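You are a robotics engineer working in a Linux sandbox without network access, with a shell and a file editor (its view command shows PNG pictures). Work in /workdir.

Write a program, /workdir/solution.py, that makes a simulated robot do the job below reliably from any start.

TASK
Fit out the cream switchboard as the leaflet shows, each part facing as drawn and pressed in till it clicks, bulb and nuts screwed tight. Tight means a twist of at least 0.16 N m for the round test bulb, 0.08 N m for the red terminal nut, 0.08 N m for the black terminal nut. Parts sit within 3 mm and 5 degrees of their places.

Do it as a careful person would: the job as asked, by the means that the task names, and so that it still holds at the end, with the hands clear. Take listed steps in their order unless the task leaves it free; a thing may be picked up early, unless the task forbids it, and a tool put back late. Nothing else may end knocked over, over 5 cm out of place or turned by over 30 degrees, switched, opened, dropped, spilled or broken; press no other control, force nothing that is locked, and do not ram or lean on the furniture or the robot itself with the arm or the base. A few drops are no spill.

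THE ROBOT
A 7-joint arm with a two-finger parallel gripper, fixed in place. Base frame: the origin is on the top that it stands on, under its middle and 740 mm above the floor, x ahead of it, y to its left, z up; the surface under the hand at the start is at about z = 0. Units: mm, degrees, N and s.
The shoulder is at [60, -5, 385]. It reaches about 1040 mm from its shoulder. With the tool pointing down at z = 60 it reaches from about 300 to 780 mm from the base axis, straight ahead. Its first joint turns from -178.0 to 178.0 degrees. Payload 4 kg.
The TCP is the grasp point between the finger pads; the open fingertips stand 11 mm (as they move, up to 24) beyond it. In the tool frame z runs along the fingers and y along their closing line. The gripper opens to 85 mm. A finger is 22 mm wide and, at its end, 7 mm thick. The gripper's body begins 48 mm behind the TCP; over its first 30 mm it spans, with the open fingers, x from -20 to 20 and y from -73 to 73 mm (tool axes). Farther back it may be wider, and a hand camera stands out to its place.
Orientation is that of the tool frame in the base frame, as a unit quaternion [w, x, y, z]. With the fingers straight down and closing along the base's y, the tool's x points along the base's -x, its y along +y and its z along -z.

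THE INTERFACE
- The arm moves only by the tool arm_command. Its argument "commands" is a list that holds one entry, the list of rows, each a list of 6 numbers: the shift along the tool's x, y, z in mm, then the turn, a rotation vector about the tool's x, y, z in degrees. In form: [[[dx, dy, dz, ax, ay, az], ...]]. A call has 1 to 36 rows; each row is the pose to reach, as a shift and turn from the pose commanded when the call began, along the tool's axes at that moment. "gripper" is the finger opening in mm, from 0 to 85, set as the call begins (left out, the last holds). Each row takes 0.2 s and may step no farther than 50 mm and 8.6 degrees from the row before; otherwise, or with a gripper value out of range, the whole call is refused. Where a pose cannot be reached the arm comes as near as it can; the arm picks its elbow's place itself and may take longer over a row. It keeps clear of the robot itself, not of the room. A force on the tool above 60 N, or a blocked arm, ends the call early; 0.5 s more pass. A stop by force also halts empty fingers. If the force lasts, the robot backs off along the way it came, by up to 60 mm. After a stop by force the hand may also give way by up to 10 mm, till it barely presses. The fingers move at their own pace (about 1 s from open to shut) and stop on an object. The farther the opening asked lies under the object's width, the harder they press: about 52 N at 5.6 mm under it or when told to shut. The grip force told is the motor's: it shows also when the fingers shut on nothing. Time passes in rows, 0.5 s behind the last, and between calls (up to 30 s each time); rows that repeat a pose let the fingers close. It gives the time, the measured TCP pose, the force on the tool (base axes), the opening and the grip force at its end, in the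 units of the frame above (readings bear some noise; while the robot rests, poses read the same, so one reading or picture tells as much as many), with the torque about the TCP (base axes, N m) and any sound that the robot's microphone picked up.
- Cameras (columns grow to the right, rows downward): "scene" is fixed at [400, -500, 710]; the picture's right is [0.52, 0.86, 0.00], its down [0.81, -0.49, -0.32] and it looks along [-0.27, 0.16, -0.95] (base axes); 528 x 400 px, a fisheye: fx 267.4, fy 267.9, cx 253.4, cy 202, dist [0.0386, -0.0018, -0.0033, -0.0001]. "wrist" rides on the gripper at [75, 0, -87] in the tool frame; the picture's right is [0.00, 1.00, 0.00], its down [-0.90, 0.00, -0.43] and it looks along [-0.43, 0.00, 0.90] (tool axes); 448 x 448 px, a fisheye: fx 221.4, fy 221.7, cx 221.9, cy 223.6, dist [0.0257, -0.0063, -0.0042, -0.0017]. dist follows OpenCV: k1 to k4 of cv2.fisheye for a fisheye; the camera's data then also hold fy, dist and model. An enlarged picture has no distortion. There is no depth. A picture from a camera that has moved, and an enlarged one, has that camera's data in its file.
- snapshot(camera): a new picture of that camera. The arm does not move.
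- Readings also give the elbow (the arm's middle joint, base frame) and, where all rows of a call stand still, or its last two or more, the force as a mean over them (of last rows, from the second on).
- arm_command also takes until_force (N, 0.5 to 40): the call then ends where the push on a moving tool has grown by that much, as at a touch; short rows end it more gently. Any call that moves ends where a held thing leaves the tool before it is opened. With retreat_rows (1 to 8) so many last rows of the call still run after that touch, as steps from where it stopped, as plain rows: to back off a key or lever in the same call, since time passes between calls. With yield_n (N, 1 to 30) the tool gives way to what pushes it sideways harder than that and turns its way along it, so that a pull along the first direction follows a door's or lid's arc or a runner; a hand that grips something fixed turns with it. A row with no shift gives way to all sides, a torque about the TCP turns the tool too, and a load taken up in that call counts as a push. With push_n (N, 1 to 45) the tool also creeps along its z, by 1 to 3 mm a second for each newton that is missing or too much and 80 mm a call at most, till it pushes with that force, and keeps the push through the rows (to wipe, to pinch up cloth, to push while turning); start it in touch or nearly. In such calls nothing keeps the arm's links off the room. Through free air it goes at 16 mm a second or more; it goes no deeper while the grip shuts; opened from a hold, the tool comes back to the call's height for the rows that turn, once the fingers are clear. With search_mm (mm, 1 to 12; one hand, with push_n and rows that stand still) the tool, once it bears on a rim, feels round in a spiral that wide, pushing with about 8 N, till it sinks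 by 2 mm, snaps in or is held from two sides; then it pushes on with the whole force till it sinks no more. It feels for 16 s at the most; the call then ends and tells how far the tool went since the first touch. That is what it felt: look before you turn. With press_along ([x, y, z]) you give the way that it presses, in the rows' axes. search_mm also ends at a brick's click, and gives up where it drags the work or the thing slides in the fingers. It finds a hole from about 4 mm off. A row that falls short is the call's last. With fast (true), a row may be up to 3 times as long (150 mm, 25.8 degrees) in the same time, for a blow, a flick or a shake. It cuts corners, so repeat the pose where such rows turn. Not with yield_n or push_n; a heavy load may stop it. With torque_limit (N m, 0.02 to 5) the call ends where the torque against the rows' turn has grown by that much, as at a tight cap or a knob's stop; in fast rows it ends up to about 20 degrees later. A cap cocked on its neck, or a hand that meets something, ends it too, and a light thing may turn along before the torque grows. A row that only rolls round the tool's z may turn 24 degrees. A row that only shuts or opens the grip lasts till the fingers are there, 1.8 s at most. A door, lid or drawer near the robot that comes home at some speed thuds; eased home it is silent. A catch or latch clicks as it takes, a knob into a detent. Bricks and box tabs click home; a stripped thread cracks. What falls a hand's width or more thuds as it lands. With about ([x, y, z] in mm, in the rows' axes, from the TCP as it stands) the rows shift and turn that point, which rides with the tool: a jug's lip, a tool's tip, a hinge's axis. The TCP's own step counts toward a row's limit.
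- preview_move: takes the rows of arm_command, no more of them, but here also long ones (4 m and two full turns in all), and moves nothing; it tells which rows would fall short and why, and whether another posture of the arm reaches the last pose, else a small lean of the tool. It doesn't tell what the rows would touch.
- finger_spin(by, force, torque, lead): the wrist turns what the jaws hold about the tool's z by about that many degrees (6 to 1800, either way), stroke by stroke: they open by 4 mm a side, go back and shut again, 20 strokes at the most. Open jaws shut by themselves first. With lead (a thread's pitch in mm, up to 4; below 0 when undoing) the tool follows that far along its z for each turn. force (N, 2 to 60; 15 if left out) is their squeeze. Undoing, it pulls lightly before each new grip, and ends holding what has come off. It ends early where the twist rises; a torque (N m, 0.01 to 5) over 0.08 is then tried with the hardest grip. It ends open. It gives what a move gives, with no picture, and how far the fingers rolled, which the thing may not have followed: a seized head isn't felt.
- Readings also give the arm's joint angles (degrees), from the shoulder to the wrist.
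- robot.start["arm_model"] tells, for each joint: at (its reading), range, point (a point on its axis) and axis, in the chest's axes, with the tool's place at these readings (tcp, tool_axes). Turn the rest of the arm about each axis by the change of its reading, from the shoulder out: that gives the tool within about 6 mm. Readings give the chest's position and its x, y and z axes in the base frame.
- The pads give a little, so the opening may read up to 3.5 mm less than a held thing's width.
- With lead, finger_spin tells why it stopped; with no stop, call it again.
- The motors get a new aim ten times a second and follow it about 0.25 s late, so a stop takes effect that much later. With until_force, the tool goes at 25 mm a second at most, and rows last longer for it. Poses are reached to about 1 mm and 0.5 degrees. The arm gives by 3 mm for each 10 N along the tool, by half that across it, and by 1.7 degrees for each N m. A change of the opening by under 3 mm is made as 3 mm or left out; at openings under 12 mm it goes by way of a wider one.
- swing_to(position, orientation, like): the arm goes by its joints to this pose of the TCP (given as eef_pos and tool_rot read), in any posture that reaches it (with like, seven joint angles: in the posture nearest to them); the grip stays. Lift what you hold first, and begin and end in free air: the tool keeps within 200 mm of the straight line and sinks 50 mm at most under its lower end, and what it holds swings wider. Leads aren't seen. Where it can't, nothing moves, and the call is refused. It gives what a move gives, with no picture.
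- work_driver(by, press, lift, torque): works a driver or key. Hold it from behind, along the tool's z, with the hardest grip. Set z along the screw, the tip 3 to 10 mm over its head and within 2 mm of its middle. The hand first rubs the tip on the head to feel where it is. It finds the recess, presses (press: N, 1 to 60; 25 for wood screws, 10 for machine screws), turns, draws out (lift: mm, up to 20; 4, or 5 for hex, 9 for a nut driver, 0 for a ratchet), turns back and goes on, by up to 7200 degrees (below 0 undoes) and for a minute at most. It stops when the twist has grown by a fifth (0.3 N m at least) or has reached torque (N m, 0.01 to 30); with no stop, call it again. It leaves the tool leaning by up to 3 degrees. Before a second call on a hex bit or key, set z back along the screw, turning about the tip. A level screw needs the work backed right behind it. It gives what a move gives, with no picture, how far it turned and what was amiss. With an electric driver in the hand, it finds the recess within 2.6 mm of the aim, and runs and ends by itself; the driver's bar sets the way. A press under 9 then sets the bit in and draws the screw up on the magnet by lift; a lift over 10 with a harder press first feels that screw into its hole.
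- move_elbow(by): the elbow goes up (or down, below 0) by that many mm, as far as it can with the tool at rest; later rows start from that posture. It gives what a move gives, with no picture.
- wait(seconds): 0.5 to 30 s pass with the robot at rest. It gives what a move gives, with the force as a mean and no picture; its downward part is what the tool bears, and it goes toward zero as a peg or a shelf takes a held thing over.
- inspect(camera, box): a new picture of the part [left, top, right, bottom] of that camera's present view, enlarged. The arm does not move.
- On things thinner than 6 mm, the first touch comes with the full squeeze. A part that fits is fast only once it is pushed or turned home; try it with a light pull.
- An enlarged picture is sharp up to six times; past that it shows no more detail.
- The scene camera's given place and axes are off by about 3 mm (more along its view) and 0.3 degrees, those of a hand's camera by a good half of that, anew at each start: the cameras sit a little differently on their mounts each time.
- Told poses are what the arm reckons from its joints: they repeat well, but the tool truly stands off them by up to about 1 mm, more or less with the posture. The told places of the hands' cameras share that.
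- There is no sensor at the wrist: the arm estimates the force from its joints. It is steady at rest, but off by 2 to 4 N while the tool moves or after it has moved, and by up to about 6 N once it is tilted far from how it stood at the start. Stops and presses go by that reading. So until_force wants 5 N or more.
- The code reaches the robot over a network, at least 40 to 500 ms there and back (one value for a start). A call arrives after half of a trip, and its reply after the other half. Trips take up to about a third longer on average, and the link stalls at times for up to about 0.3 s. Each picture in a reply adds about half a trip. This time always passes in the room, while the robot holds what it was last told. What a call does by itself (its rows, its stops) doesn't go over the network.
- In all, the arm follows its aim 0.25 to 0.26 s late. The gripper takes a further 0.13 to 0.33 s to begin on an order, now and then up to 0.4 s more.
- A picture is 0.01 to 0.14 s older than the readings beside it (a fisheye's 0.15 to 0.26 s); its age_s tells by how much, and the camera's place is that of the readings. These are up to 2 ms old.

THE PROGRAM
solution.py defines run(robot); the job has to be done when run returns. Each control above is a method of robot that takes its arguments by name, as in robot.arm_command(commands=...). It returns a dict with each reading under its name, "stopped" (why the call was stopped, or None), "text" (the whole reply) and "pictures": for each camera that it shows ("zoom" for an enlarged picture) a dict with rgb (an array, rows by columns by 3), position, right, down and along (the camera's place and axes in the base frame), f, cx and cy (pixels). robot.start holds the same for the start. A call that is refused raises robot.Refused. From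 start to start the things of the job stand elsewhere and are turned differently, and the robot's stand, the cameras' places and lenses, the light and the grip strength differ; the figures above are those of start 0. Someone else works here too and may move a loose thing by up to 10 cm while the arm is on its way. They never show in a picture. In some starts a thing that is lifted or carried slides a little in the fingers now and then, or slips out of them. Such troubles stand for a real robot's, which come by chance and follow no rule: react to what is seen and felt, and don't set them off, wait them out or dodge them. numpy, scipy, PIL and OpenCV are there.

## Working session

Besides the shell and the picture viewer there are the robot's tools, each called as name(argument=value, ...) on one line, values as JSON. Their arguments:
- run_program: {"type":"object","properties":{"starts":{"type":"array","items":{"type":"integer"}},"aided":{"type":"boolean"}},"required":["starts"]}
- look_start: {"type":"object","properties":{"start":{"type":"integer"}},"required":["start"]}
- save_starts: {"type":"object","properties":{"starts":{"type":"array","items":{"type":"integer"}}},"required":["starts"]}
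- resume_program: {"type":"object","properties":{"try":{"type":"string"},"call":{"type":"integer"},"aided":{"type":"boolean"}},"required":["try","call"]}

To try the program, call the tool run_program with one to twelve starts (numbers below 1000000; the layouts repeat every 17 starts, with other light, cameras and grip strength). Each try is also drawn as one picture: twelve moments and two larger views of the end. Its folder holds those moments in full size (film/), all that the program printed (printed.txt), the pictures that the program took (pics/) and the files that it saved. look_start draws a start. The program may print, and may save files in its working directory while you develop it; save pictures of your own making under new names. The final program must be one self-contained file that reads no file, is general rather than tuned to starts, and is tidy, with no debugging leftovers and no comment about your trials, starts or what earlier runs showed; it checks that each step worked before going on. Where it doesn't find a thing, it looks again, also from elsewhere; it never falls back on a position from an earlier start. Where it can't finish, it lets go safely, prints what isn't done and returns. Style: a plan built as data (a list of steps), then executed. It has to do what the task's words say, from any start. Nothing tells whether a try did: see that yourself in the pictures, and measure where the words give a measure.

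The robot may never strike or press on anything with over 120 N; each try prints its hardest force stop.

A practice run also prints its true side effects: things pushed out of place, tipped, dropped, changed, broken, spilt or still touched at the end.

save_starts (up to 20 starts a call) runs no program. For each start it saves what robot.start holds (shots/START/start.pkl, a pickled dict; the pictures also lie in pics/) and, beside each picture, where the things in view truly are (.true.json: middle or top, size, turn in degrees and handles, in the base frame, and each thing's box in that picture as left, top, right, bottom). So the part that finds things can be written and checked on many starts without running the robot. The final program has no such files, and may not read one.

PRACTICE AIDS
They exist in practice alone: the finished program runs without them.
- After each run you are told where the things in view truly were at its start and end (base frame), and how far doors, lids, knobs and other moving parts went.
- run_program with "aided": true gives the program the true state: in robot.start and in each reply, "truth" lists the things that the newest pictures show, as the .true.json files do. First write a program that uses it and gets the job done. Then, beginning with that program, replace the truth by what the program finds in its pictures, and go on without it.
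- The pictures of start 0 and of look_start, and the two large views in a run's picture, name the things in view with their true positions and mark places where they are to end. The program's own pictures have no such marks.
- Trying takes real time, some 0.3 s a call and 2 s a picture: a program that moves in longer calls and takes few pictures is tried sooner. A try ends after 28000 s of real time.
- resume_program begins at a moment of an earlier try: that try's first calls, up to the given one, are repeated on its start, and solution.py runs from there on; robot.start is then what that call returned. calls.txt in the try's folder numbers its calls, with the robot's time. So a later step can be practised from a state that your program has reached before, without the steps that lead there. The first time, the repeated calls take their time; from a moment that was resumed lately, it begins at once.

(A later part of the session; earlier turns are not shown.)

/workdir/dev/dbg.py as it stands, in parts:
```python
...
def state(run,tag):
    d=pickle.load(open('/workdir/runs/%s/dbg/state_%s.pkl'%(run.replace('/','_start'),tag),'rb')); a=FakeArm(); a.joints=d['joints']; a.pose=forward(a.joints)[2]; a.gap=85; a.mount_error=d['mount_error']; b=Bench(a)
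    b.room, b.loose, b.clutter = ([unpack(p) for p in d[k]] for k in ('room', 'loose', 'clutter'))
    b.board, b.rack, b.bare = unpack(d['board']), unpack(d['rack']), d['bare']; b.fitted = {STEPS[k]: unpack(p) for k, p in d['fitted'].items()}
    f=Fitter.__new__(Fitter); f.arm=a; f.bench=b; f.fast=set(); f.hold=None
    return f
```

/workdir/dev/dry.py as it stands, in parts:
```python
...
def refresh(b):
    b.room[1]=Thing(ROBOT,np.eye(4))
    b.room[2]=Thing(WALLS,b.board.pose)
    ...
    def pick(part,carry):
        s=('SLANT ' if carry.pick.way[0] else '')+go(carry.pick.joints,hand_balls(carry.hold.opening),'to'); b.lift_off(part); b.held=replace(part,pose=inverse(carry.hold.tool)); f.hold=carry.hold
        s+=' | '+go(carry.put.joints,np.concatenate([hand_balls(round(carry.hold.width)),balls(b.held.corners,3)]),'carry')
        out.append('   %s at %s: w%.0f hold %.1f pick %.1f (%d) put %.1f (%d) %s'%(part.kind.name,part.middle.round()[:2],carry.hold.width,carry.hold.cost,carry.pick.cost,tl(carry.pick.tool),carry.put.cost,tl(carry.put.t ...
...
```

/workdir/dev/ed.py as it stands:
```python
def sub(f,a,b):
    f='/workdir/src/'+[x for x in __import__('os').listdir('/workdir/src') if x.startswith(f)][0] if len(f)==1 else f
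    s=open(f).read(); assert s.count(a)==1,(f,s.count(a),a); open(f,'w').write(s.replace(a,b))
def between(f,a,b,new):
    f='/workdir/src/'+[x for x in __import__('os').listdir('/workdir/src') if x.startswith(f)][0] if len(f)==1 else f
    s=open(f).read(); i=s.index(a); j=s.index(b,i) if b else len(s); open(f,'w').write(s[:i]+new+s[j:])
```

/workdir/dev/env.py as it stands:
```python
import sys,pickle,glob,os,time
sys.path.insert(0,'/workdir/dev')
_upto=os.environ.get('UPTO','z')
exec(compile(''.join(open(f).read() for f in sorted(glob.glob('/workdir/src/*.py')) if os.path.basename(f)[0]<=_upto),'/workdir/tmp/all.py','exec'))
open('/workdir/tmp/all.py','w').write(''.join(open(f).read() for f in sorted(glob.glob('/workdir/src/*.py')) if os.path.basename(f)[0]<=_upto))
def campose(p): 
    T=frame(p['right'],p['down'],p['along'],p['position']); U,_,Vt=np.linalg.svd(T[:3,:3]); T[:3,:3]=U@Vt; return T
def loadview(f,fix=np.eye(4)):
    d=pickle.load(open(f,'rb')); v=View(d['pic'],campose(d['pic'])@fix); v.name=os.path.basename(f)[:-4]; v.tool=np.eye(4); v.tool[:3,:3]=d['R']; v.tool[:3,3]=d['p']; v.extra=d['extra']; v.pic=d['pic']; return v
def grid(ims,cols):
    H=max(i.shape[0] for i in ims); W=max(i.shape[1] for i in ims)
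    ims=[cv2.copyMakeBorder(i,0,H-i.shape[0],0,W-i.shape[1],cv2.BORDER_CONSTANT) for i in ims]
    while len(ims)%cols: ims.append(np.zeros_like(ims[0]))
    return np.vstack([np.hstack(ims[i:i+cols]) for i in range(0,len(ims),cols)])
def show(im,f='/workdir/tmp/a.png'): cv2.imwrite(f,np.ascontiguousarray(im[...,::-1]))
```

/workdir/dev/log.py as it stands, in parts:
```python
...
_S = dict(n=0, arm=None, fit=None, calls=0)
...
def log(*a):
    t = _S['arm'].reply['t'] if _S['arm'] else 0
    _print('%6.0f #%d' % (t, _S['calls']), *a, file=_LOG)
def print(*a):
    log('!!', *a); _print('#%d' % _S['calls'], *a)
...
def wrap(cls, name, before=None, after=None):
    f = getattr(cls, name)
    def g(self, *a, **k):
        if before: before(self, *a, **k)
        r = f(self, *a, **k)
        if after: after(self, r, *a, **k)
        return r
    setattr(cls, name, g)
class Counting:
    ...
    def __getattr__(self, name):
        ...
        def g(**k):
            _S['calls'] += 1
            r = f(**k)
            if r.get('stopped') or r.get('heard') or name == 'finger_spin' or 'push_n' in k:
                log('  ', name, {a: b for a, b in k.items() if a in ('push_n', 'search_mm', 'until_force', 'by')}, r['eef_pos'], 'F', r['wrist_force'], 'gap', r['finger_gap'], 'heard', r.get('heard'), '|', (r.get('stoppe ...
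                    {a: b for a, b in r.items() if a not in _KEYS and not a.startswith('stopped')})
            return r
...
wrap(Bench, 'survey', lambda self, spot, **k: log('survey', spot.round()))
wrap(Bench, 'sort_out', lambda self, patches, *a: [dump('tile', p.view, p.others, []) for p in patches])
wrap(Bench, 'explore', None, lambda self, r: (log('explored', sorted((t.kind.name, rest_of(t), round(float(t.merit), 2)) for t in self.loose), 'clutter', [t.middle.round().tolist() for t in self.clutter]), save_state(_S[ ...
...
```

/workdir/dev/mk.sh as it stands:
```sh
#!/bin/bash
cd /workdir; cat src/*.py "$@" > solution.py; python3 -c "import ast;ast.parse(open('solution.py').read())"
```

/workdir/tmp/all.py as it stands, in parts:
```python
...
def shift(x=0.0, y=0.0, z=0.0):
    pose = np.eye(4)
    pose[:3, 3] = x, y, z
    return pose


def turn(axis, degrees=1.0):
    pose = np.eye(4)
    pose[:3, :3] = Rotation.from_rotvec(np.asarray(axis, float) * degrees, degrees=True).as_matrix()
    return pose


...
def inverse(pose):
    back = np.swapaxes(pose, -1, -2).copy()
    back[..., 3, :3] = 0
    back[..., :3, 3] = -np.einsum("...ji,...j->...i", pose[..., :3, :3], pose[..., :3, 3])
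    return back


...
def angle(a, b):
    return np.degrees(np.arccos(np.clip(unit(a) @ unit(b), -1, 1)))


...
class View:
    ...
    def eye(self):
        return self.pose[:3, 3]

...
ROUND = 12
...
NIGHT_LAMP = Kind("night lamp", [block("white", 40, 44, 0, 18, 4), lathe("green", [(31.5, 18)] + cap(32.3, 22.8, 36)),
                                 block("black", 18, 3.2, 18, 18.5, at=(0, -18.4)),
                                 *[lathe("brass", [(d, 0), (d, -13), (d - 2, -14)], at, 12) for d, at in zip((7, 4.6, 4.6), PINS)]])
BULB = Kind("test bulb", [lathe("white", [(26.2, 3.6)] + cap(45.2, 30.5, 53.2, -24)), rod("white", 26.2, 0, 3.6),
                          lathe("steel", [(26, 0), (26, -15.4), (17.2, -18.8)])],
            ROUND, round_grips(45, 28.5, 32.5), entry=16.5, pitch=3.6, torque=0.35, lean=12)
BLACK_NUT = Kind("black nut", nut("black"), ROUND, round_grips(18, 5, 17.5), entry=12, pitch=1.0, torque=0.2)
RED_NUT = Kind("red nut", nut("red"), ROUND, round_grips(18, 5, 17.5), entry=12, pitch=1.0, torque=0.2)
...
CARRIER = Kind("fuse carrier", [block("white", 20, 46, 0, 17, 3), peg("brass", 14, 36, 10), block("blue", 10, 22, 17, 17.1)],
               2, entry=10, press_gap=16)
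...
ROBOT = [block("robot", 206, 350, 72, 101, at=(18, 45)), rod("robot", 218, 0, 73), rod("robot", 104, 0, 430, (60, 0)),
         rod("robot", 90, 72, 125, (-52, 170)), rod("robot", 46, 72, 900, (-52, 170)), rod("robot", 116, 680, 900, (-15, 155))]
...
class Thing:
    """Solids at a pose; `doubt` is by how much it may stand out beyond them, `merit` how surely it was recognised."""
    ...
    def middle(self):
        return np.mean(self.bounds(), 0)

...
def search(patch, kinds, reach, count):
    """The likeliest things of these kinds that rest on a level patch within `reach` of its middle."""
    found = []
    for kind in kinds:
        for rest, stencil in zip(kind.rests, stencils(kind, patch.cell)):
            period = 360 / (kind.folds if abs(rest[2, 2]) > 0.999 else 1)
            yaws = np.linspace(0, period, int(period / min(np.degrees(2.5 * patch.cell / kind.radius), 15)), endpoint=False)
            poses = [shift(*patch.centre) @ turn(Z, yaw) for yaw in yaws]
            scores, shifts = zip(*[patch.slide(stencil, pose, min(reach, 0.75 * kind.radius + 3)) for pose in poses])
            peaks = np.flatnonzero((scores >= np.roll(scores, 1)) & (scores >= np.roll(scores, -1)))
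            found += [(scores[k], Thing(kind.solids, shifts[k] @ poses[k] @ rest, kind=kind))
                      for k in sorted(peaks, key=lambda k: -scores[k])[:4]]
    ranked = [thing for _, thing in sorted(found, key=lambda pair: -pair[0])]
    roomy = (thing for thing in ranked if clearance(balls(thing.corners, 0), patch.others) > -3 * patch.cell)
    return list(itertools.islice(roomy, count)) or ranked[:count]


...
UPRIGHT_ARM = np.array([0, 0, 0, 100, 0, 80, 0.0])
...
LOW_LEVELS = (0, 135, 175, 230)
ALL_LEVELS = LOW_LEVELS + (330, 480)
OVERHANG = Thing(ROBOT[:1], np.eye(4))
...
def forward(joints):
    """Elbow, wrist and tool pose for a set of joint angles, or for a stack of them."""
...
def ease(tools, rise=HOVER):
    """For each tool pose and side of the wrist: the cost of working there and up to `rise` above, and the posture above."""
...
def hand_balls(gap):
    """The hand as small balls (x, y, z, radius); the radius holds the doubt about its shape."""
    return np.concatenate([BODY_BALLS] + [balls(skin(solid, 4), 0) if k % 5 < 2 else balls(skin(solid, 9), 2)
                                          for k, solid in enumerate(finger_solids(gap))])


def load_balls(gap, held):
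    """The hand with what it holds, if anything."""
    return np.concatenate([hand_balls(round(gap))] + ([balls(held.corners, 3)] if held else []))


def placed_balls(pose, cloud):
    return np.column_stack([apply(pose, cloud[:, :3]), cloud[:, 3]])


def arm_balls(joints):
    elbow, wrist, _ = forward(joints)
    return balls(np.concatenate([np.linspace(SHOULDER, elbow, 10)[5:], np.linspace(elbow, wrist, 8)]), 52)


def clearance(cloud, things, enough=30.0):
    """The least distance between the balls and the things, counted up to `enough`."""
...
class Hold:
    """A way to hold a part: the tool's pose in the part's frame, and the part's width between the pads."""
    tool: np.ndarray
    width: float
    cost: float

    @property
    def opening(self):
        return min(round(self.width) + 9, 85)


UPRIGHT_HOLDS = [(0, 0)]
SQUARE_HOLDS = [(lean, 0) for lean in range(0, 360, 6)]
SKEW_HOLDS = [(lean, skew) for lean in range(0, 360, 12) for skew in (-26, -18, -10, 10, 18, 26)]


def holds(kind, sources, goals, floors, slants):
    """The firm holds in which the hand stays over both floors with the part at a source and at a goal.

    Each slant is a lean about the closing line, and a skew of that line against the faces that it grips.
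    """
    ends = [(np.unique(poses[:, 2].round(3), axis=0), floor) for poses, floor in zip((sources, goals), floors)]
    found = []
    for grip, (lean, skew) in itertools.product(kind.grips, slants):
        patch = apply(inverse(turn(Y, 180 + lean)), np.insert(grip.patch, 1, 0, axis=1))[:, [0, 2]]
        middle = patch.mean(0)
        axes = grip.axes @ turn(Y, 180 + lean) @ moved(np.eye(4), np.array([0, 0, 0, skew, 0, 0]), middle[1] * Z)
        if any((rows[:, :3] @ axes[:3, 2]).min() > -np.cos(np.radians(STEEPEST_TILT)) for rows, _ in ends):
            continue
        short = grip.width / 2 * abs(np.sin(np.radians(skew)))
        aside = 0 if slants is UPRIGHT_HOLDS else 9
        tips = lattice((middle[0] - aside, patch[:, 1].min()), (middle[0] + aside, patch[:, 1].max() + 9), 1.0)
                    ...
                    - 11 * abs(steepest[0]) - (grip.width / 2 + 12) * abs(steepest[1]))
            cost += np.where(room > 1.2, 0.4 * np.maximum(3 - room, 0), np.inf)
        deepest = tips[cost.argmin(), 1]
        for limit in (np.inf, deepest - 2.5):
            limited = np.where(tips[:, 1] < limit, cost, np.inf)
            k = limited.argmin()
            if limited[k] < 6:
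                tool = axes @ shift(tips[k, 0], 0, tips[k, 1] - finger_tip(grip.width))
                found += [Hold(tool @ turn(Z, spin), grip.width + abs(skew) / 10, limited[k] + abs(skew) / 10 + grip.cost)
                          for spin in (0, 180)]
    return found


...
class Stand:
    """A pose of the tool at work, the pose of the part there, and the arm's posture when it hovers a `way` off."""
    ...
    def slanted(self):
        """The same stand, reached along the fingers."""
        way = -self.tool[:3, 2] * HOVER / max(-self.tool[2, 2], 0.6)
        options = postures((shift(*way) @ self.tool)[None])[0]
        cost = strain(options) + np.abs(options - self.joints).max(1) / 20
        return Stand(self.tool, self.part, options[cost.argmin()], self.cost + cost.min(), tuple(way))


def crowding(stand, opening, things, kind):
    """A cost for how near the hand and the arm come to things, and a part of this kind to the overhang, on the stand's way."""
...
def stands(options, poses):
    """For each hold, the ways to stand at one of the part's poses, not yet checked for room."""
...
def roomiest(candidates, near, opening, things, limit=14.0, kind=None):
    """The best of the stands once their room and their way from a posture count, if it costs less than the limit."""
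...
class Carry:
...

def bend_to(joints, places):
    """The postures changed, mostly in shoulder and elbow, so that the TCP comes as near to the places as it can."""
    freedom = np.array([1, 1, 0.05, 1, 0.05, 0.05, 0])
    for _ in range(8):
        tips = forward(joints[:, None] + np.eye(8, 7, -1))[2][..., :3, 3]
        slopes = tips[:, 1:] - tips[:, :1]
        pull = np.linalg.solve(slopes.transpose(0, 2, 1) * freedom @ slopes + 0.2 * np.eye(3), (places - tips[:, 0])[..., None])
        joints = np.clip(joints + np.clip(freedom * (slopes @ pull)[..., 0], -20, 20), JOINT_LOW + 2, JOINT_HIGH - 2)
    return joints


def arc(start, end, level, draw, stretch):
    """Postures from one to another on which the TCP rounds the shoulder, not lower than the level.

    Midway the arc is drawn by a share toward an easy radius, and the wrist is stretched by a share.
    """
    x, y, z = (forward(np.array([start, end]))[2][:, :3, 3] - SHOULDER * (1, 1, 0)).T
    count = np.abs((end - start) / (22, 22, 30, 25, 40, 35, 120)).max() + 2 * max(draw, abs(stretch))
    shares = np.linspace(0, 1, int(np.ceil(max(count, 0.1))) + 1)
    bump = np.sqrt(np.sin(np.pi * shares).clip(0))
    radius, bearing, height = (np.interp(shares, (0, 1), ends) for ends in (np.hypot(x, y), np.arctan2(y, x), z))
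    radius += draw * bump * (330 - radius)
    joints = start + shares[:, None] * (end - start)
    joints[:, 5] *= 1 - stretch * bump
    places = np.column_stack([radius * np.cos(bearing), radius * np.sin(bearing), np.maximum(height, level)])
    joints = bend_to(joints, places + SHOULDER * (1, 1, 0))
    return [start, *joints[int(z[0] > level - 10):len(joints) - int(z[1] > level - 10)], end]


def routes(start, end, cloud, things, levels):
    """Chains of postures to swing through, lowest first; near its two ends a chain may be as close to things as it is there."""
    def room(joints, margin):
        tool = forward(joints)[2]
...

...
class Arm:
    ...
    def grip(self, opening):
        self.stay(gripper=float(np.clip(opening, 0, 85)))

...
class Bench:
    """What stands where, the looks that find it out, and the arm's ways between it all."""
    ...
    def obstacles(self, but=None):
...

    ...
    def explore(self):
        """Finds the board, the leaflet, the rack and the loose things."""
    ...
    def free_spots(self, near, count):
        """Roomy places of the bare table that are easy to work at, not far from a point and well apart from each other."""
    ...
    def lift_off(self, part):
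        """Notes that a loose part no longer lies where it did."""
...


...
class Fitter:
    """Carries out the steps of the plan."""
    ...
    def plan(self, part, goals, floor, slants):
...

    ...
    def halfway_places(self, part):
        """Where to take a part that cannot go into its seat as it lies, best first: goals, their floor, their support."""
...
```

```bash
cd /workdir/dev && export OMP_NUM_THREADS=1 OPENBLAS_NUM_THREADS=1; grep -E "carrier|lamp|knob" ../tmp/d4.txt | cut -c1-170; cat > t10.py <<'E'
from dbg import *
np.set_printoptions(suppress=True,linewidth=200)
run,tag,spot=sys.argv[1],sys.argv[2],tuple(map(float,sys.argv[3].split(',')))
f=state(run,tag); b=f.bench; b.room[1]=Thing(ROBOT,np.eye(4))
part=min(b.loose,key=lambda t:np.linalg.norm(t.middle[:2]-spot)); print(run,part.kind.name,part.middle.round(),part.doubt,part.pose[:3,:3].round(2).tolist())
if len(sys.argv)>4: b.loose=[part]
names=['table','robot','walls','leaflet','board','rack']
for nm,sl in (('sq',SQUARE_HOLDS),('skew',SKEW_HOLDS)):
    src=part.pose@part.kind.spins; op=holds(part.kind,src,src,(0,0),sl); res=[]
    for h,st in zip(op,stands(op,src)):
        if not st: continue
        s=min(st,key=lambda s:s.cost); ob=b.obstacles(part)
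        c=[clearance(placed_balls(s.tool,hand_balls(h.opening)),[t],10) for t in ob]; k=int(np.argmin(c))
        res.append((round(min(c),1),names[k] if k<6 else (ob[k].kind.name if ob[k].kind else 'clutter'),round(h.cost,1),round(s.cost,1),round(h.width),round(angle(s.tool[:3,2],-Z)),s.tool[:3,2].round(1).tolist(),s.tool[:3,1].round(1).tolist(),round(crowding(s,h.opening,ob,part.kind),1),round(crowding(s.slanted(),h.opening,ob,part.kind),1)))
    print(nm,len(op),len(res)); [print('  ',*r) for r in sorted(res,reverse=True)[:6]]
E
python3 t10.py 030/8 explored 137,-174 alone; grep -A3 "===== 6" ../runs/030_start8/log.txt | cut -c1-200; grep "confirm_piano" ../runs/030_start8/log.txt | cut -c1-120
```

```text
   pilot lamp at [111. 543.]: w54 hold 1.9 pick 0.8 (0) put 0.4 (0) to n3 54° z129 0.2s | carry n1 18° z86 0.1s -> [169. 448.] r2 (5s)
   pilot lamp at [170. 450.]: w54 hold 2.6 pick 1.1 (30) put 2.0 (60) to n2 50° z88 0.1s | carry n5 140° z89 1.1s -> [ 40. 530.] r0 (4s)
   pilot lamp at [ 40. 530.]: w54 hold 2.1 pick 0.5 (6) put 1.4 (6) to n4 106° z98 1.1s | carry n2 48° z129 0.6s -> seat (3s)
   regulator knob at [ 215. -121.]: w24 hold 2.7 pick 1.3 (18) put 1.3 (18) to n6 106° z128 0.4s | carry n4 78° z148 0.2s -> seat (4s)
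   fuse carrier at [419. 276.]: w28 hold 6.7 pick 2.5 (12) put 1.6 (12) to n3 96° z148 0.3s | carry n4 54° z135 0.2s -> [116. 460.] r2 (20s)
   fuse carrier at [120. 460.]: w46 hold 1.9 pick 0.8 (0) put 0.3 (0) to n2 121° z91 0.3s | carry n1 8° z88 0.0s -> [ 46. 480.] r2 (9s)
   fuse carrier at [ 50. 480.]: w46 hold 1.9 pick 0.8 (0) put 0.3 (0) to n1 0° z88 0.0s | carry n1 8° z88 0.0s -> [116. 460.] r2 (9s)
   fuse carrier at [120. 460.]: w46 hold 1.9 pick 0.8 (0) put 0.3 (0) to n1 0° z88 0.0s | carry n1 8° z88 0.0s -> [ 46. 480.] r2 (9s)
   fuse carrier at [ 50. 480.]: w46 hold 1.9 pick 0.8 (0) put 0.3 (0) to n1 0° z88 0.0s | carry n1 8° z88 0.0s -> [116. 460.] r2 (9s)
   night lamp at [412. 357.]: w44 hold 1.4 pick 2.1 (24) put 2.6 (66) to n3 120° z91 0.8s | carry n5 92° z135 0.3s -> [  0. 390.] r0 (5s)
   night lamp at [  0. 390.]: w40 hold 1.1 pick 0.8 (12) put 0.2 (12) to nNone 1.5s | carry n1 9° z95 0.4s -> [ 70. 360.] r0 (5s)
   night lamp at [ 70. 360.]: w40 hold 2.1 pick 0.5 (12) put 0.8 (12) to n1 1° z104 0.0s | carry n3 51° z151 0.6s -> seat (2s)
030/4 moves 42 fails ['fuse carrier loops'] cpu 226 z [128. 145. 185.] xmax 532 ymin -293 len 11062 deg 2704
030/8 piano switch [ 139. -174.   11.] 2.0 [[0.0, 0.62, 0.78], [0.0, -0.78, 0.62], [1.0, -0.0, -0.0]]
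sq 184 92
   0.5 board 2.4 0.6 54 42 [0.5, 0.4, -0.7] [0.6, -0.8, -0.0] inf inf
   0.5 board 2.4 0.6 54 42 [0.5, 0.4, -0.7] [-0.6, 0.8, 0.0] inf inf
   0.0 board 2.5 0.5 54 36 [0.5, 0.4, -0.8] [0.6, -0.8, -0.0] inf inf
   0.0 board 2.5 0.5 54 36 [0.5, 0.4, -0.8] [-0.6, 0.8, 0.0] inf inf
   -0.3 board 2.5 1.2 54 60 [0.7, 0.5, -0.5] [0.6, -0.8, -0.0] inf inf
   -0.3 board 2.5 0.7 54 48 [0.6, 0.5, -0.7] [0.6, -0.8, -0.0] inf inf
skew 200 120
   0.2 board 7.0 0.8 55 43 [0.4, 0.5, -0.7] [0.7, -0.7, -0.1] inf inf
   0.2 board 7.0 0.6 55 43 [0.4, 0.5, -0.7] [-0.7, 0.7, 0.1] inf inf
   0.0 board 6.6 0.5 55 31 [0.3, 0.4, -0.9] [0.7, -0.7, -0.2] inf inf
   0.0 board 6.6 0.4 55 31 [0.3, 0.4, -0.9] [-0.7, 0.7, 0.2] inf inf
   -0.2 board 6.0 1.2 55 55 [0.5, 0.6, -0.6] [0.7, -0.7, -0.1] inf inf
   -0.9 table 4.7 1.7 55 66 [0.6, 0.7, -0.4] [0.7, -0.7, -0.1] inf inf
   838 #435 ===== 6 piano switch
   838 #435 plan piano switch 48 w54 hold 2.5 pick 5.8 (24) put 3.0 (66) at [320. 300.  14.] 2.0s
   850 #438   travel to [ 324. -289.   88.] [-26.  46.  22. 141.  16. -29. 144.]
   853 #441 dbg/131_confirm_piano_switch piano switch r2 [ 329.2 -301.5   11.6] p0.86 e0.93 s0.79 x0.05 ok d [-0.3 -3.5  0.1] [-0.1 -0.5  0.2]
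   853 #441 dbg/131_confirm_piano_switch piano switch r2 [ 329.2 -301.5   11.6] p0.86 e0.93 s0.79 x0.05 ok d [-0.3 -3.5 
   914 #471 dbg/134_confirm_piano_switch piano switch r0 [319.3 301.3  15.8] p0.86 e0.90 s1.00 x0.00 ok d [-0.7  1.3  0.
   972 #503 dbg/140_confirm_piano_switch piano switch r2 [ 169.8 -258.4   11.4] p0.83 e0.89 s1.00 x0.01 ok d [-1.4 -1.3 
  1044 #537 dbg/143_confirm_piano_switch piano switch r2 [ 148.  -379.5   11.7] p0.90 e0.89 s1.00 x0.00 ok d [-2.   0.5 
  1102 #567 dbg/146_confirm_piano_switch piano switch r0 [ -28.  -378.5   15.7] p0.67 e0.84 s1.00 x0.01 ok d [2.  1.5 0.
  1194 #611 dbg/160_confirm_piano_switch piano switch r3 [ 137.6 -174.7   11.9] p0.88 e0.94 s0.46 x0.03 ok d [-0.7 -1.4 
  1203 #616 dbg/161_confirm_piano_switch piano switch r3 [ 137.6 -174.4   11.9] p0.88 e0.94 s0.45 x0.03 ok d [-0.1  0.2 
  1250 #640 dbg/164_confirm_piano_switch piano switch r2 [ 120.9 -347.9   11.5] p0.68 e0.93 s1.00 x0.00 ok d [0.9 2.1 0.
  1259 #645 dbg/165_confirm_piano_switch piano switch r2 [ 120.7 -347.9   11.6] p0.70 e0.94 s1.00 x0.00 ok d [-0.2  0.1 
  1318 #674 dbg/168_confirm_piano_switch piano switch r0 [ -30.8 -380.5   15.7] p0.70 e0.83 s1.00 x0.01 ok d [-0.8 -0.5 
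```

```bash
cd /workdir/dev && export OMP_NUM_THREADS=1 OPENBLAS_NUM_THREADS=1; cat > t12.py <<'E'
from dry import *
f=state('030/4','explored'); b=f.bench; refresh(b)
keep=[t for t in b.loose if t.kind in (CARRIER,BULB,BLACK_NUT,RED_NUT,NIGHT_LAMP)]
for t in list(b.loose):
    if t not in keep: b.lift_off(t)
print([(t.kind.name,t.middle.round()) for t in b.loose])
part=[t for t in b.loose if t.kind is CARRIER][0]; b.lift_off(part)
print(b.free_spots(np.array([120,460,0]),4))
import env
for yaw in range(0,360,45):
    p=replace(part,pose=shift(120,460)@turn(Z,yaw)@CARRIER.rests[2]); b.loose.append(p)
    goals,fl,_=next(f.halfway_places(p)); c=f.plan(p,goals,fl,SQUARE_HOLDS)
    print(yaw,p.pose[:3,2].round(1),c and (round(c.hold.cost,1),round(c.pick.cost,1),round(c.put.cost,1),c.pick.joints.round(),c.put.joints.round(),c.put.part[:2,3]))
    b.loose.remove(p)
E
python3 t12.py
```

```text
[('red nut', array([271.,  -1.,  10.])), ('black nut', array([280., -96.,  10.])), ('night lamp', array([412., 357.,  20.])), ('fuse carrier', array([419., 276.,  10.])), ('test bulb', array([251., 527.,  20.]))]
[array([120., 460.,   0.]), array([ 70., 410.,   0.]), array([ 50., 480.,   0.]), array([  0., 420.,   0.])]
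0 [ 0. -1.  0.] (np.float64(2.5), np.float64(2.1), np.float64(2.5), array([ 77.,  52.,   0., 140.,  10., -47.,   4.]), array([ 62.,  66.,   0.,  88., -50.,  69., -24.]), array([ 40., 460.]))
45 [ 0.7 -0.7  0. ] (np.float64(2.5), np.float64(1.4), np.float64(2.2), array([ 62.,  49.,   0., 119., -84.,  29., -26.]), array([ 62.,  72.,   0., 139.,  49., -79.,  26.]), array([ 30., 460.]))
90 [ 1. -0.  0.] None
135 [0.7 0.7 0. ] (np.float64(2.5), np.float64(1.2), np.float64(2.0), array([ 73.,  64.,   0.,  69., -14.,  75., -21.]), array([ 56.,  66.,   0., 110.,  97., -60.,  -5.]), array([ 40., 480.]))
180 [0. 1. 0.] None
225 [-0.7  0.7  0. ] (np.float64(2.1), np.float64(1.9), np.float64(2.3), array([96., 61.,  0., 76., 20., 68., 27.]), array([ 56.,  66.,   0., 114.,  94., -60.,   0.]), array([ 30., 460.]))
270 [-1.  0.  0.] (np.float64(2.5), np.float64(2.0), np.float64(1.9), array([ 92.,  54., -19., 101.,  60.,  54.,  28.]), array([ 57.,  66.,   0., 108.,  97., -60.,  -7.]), array([ 40., 490.]))
315 [-0.7 -0.7  0. ] (np.float64(2.1), np.float64(2.4), np.float64(2.0), array([100.,  48.,   0., 126., 115.,  27.,  12.]), array([ 56.,  66.,   0., 110.,  96., -60.,  -5.]), array([ 40., 480.]))
```

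```bash
cd /workdir/dev && export OMP_NUM_THREADS=1 OPENBLAS_NUM_THREADS=1; python3 - <<'E'
from ed import *
between('d','    found = []\n    for hold, picks, puts, least_pick','def bend_to(','''    best, dead_ends = None, 0
    for hold, picks, puts, least_pick, least_put in sorted(trials, key=lambda trial: trial[0].cost + sum(trial[3:])):
        if hold.cost + least_pick + least_put >= limit - 0.5 or dead_ends > 12:
            break
        near = min(puts, key=lambda put: put.cost).joints if len(goals) <= ROUND else UPRIGHT_ARM
        if np.linalg.norm(pose[:2, 3] - OVERHANG.middle[:2]) < 280:
            picks += [pick.slanted() for pick in picks]
        pick = roomiest(picks, near, hold.opening, things, limit - hold.cost - least_put, kind)
        put = pick and roomiest(puts, pick.joints, hold.opening, things, limit - hold.cost - pick.cost)
        if put:
            cloud = load_balls(hold.width, Thing(kind.solids, inverse(hold.tool), kind=kind))
            if next(routes(pick.joints, put.joints, cloud, things, LOW_LEVELS), None):
                best, limit = Carry(hold, pick, put), hold.cost + pick.cost + put.cost
            else:
                dead_ends += 1
    return best


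''')
between('d','''    tool: np.ndarray
    width: float
    cost: float

    @property''','def holds(','''    tool: np.ndarray
    width: float
    cost: float
    slack: float = 9.0

    @property
    def opening(self):
        return min(round(self.width + self.slack), 85)


UPRIGHT_HOLDS = [(0, 0, 9)]
SQUARE_HOLDS = [(lean, 0, 9) for lean in range(0, 360, 6)]
TIGHT_HOLDS = [(lean, 0, 5) for lean in range(0, 360, 6)]
SKEW_HOLDS = [(lean, skew, 7) for lean in range(0, 360, 12) for skew in (-26, -18, -10, 10, 18, 26)]


''')
sub('d','''    Each slant is a lean about the closing line, and a skew of that line against the faces that it grips.
''','''    Each style is a lean about the closing line, a skew of that line against the faces, and the slack of the open fingers.
''')
sub('d','for grip, (lean, skew) in','for grip, (lean, skew, slack) in')
sub('d','abs(skew) / 10 + grip.cost)','abs(skew) / 10 + grip.cost, slack)')
for f in ('d_plan','g_job'):
    p='/workdir/src/%s.py'%f; s=open(p).read().replace('slants','styles'); open(p,'w').write(s)
sub('g','''        for part, styles in [*itertools.product(parts, [SQUARE_HOLDS]), *itertools.product(parts, [SKEW_HOLDS]),
                             *itertools.product(neighbours, [SQUARE_HOLDS])]:''','''        for styles, part in [*itertools.product([SQUARE_HOLDS, TIGHT_HOLDS, SKEW_HOLDS], parts),
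                             *itertools.product([SQUARE_HOLDS], neighbours)]:''')
E
sed -i 's/slants/styles/g' log.py; python3 t12.py | cut -c1-60; cat > t13.py <<'E'
from dry import *
f=state('030/4','explored'); b=f.bench; refresh(b); b.loose=[]
rng=np.random.default_rng(0); fails=0; N=0; ob=b.obstacles(); names=['table','robot','walls','leaflet','board','rack']
def rnd(xy):
    while True:
        T=shift(*xy,30)@turn(Z,rng.uniform(0,360))@turn(Y,180+rng.choice([0,10,30,60,66]))@turn(Z,rng.choice([0,180])); c,j=ease(T[None]); k=rng.integers(2)
        if c[0,k]<2.5 and np.isfinite(crowding(Stand(T,T,j[0,k],0),49,ob,None)): return j[0,k]
for k in range(60):
    xy=[(0,390),(50,480),(-20,-300),(450,450)][k%4]; a,e=rnd(xy),rnd(xy); N+=1
    r=next(routes(a,e,hand_balls(49),ob,ALL_LEVELS),None)
    if r is None:
        fails+=1; print(xy,a.round(),e.round())
        for shape in ((230,0,0),(330,0,1),(480,.5,.6)):
            ch=arc(a,e,*shape); P=np.concatenate([np.linspace(p,q,6) for p,q in zip(ch,ch[1:])])
            c=np.array([[[clearance(cl,[t]) for t in ob[:6]] for cl in (placed_balls(forward(j)[2],hand_balls(49)),arm_balls(j))] for j in P]); i=np.unravel_index(c.argmin(),c.shape); print('   ',shape,round(c.min()),i[0],len(P),['hand','arm'][i[1]],names[i[2]],P[i[0]].round())
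print(fails,N)
E
python3 t13.py
```

```text
[('red nut', array([271.,  -1.,  10.])), ('black nut', array
[array([120., 460.,   0.]), array([ 70., 410.,   0.]), array
0 [ 0. -1.  0.] (np.float64(2.5), np.float64(2.1), np.float6
45 [ 0.7 -0.7  0. ] (np.float64(2.5), np.float64(1.4), np.fl
90 [ 1. -0.  0.] (np.float64(2.5), np.float64(1.9), np.float
135 [0.7 0.7 0. ] (np.float64(2.5), np.float64(1.2), np.floa
180 [0. 1. 0.] (np.float64(2.1), np.float64(1.7), np.float64
225 [-0.7  0.7  0. ] (np.float64(2.1), np.float64(1.9), np.f
270 [-1.  0.  0.] (np.float64(2.5), np.float64(2.0), np.floa
315 [-0.7 -0.7  0. ] (np.float64(2.1), np.float64(2.4), np.f
(0, 390) [ 53.  74.   0. 130.  80. -68.  26.] [  84.   45.  -22.  117. -142.  -25.  -97.]
    (230, 0, 0) -93 29 48 arm robot [108.  23. -17. 143. -69. -39. -56.]
    (330, 0, 1) -67 55 60 arm robot [  87.   11.  -22.  127. -143.  -26.  -97.]
    (480, 0.5, 0.6) -68 50 54 arm robot [  86.    7.  -22.  123. -143.  -27.  -97.]
(0, 390) [  84.   45.  -22.  117. -142.  -25.  150.] [100.  58.  18.  89. 153. -67.  -3.]
    (230, 0, 0) -98 17 60 arm robot [110.  22. -13. 143. -69. -35. 112.]
    (330, 0, 1) -67 4 72 arm robot [  87.   11.  -22.  127. -143.  -26.  150.]
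    (480, 0.5, 0.6) -68 3 66 arm robot [  86.    7.  -22.  123. -143.  -27.  150.]
(50, 480) [ 73.  55.   0.  94. -39.  48. -41.] [ 97.  50.  20.  99. 139. -40. 129.]
    (230, 0, 0) -71 17 42 arm robot [103.  25.   7. 120.  32.  14.  27.]
    (330, 0, 1) -50 49 54 arm robot [ 95.  23.  20. 108. 140. -41. 129.]
    (480, 0.5, 0.6) -49 44 48 arm robot [ 96.  20.  20. 105. 140. -42. 129.]
(0, 390) [  84.   45.  -22.  117. -142.  -25.   11.] [ 62.  66.   0. 104. 122. -65. -10.]
    (230, 0, 0) -88 17 54 arm robot [106.  22. -17. 143. -67. -36.   5.]
    (330, 0, 1) -67 4 66 arm robot [  87.   11.  -22.  127. -143.  -26.   11.]
    (480, 0.5, 0.6) -68 3 60 arm robot [  86.    7.  -22.  123. -143.  -27.   11.]
4 60
```

```bash
cd /workdir/dev && export OMP_NUM_THREADS=1 OPENBLAS_NUM_THREADS=1; python3 - <<'E'
from ed import *
sub('d','''    radius += draw * bump * (330 - radius)
''','''    radius += draw * bump * (340 - radius)
    bearing -= draw * bump * np.maximum(bearing - np.radians(40), 0)
''')
sub('d','Midway the arc is drawn by a share toward an easy radius, and the wrist is stretched by a share.','Midway the arc is drawn by a share toward an easy radius and away from the post, and the wrist is stretched by a share.')
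sub('d','2 * max(draw, abs(stretch))','2 * max(draw, stretch)')
E
python3 t13.py | grep -v "^  "; cat > x_explore.py <<'E'

def run(robot):
    f=Fitter(Counting(robot))
    try: f.bench.explore()
    except Exception: print(traceback.format_exc()[-900:])
    log('end; cpu %.0f' % time.process_time())
E
python3 - <<'E'
s=open('/workdir/dev/log.py').read()
s=s.replace("""            r = f(**k)
""","""            try: r = f(**k)
            except self._r.Refused as e:
                _S['calls'] -= 1; log('   REFUSED', name, _S['arm'].joints.round(), np.round(k.get('like', 0)), str(e)[:60]); raise
""")
s=s.replace("wrap(Bench, 'sort_out',","""_look_down = Bench.look_down
def _logged_look_down(self, spot, *a, **k):
    try: _look_down(self, spot, *a, **k)
    except Setback as e: log('   NOLOOK', spot.round(), a, e); raise
Bench.look_down = _logged_look_down
wrap(Bench, 'sort_out',""")
open('/workdir/dev/log.py','w').write(s)
E
cd ..; dev/mk.sh dev/log.py dev/x_explore.py
```

```text
0 60
```

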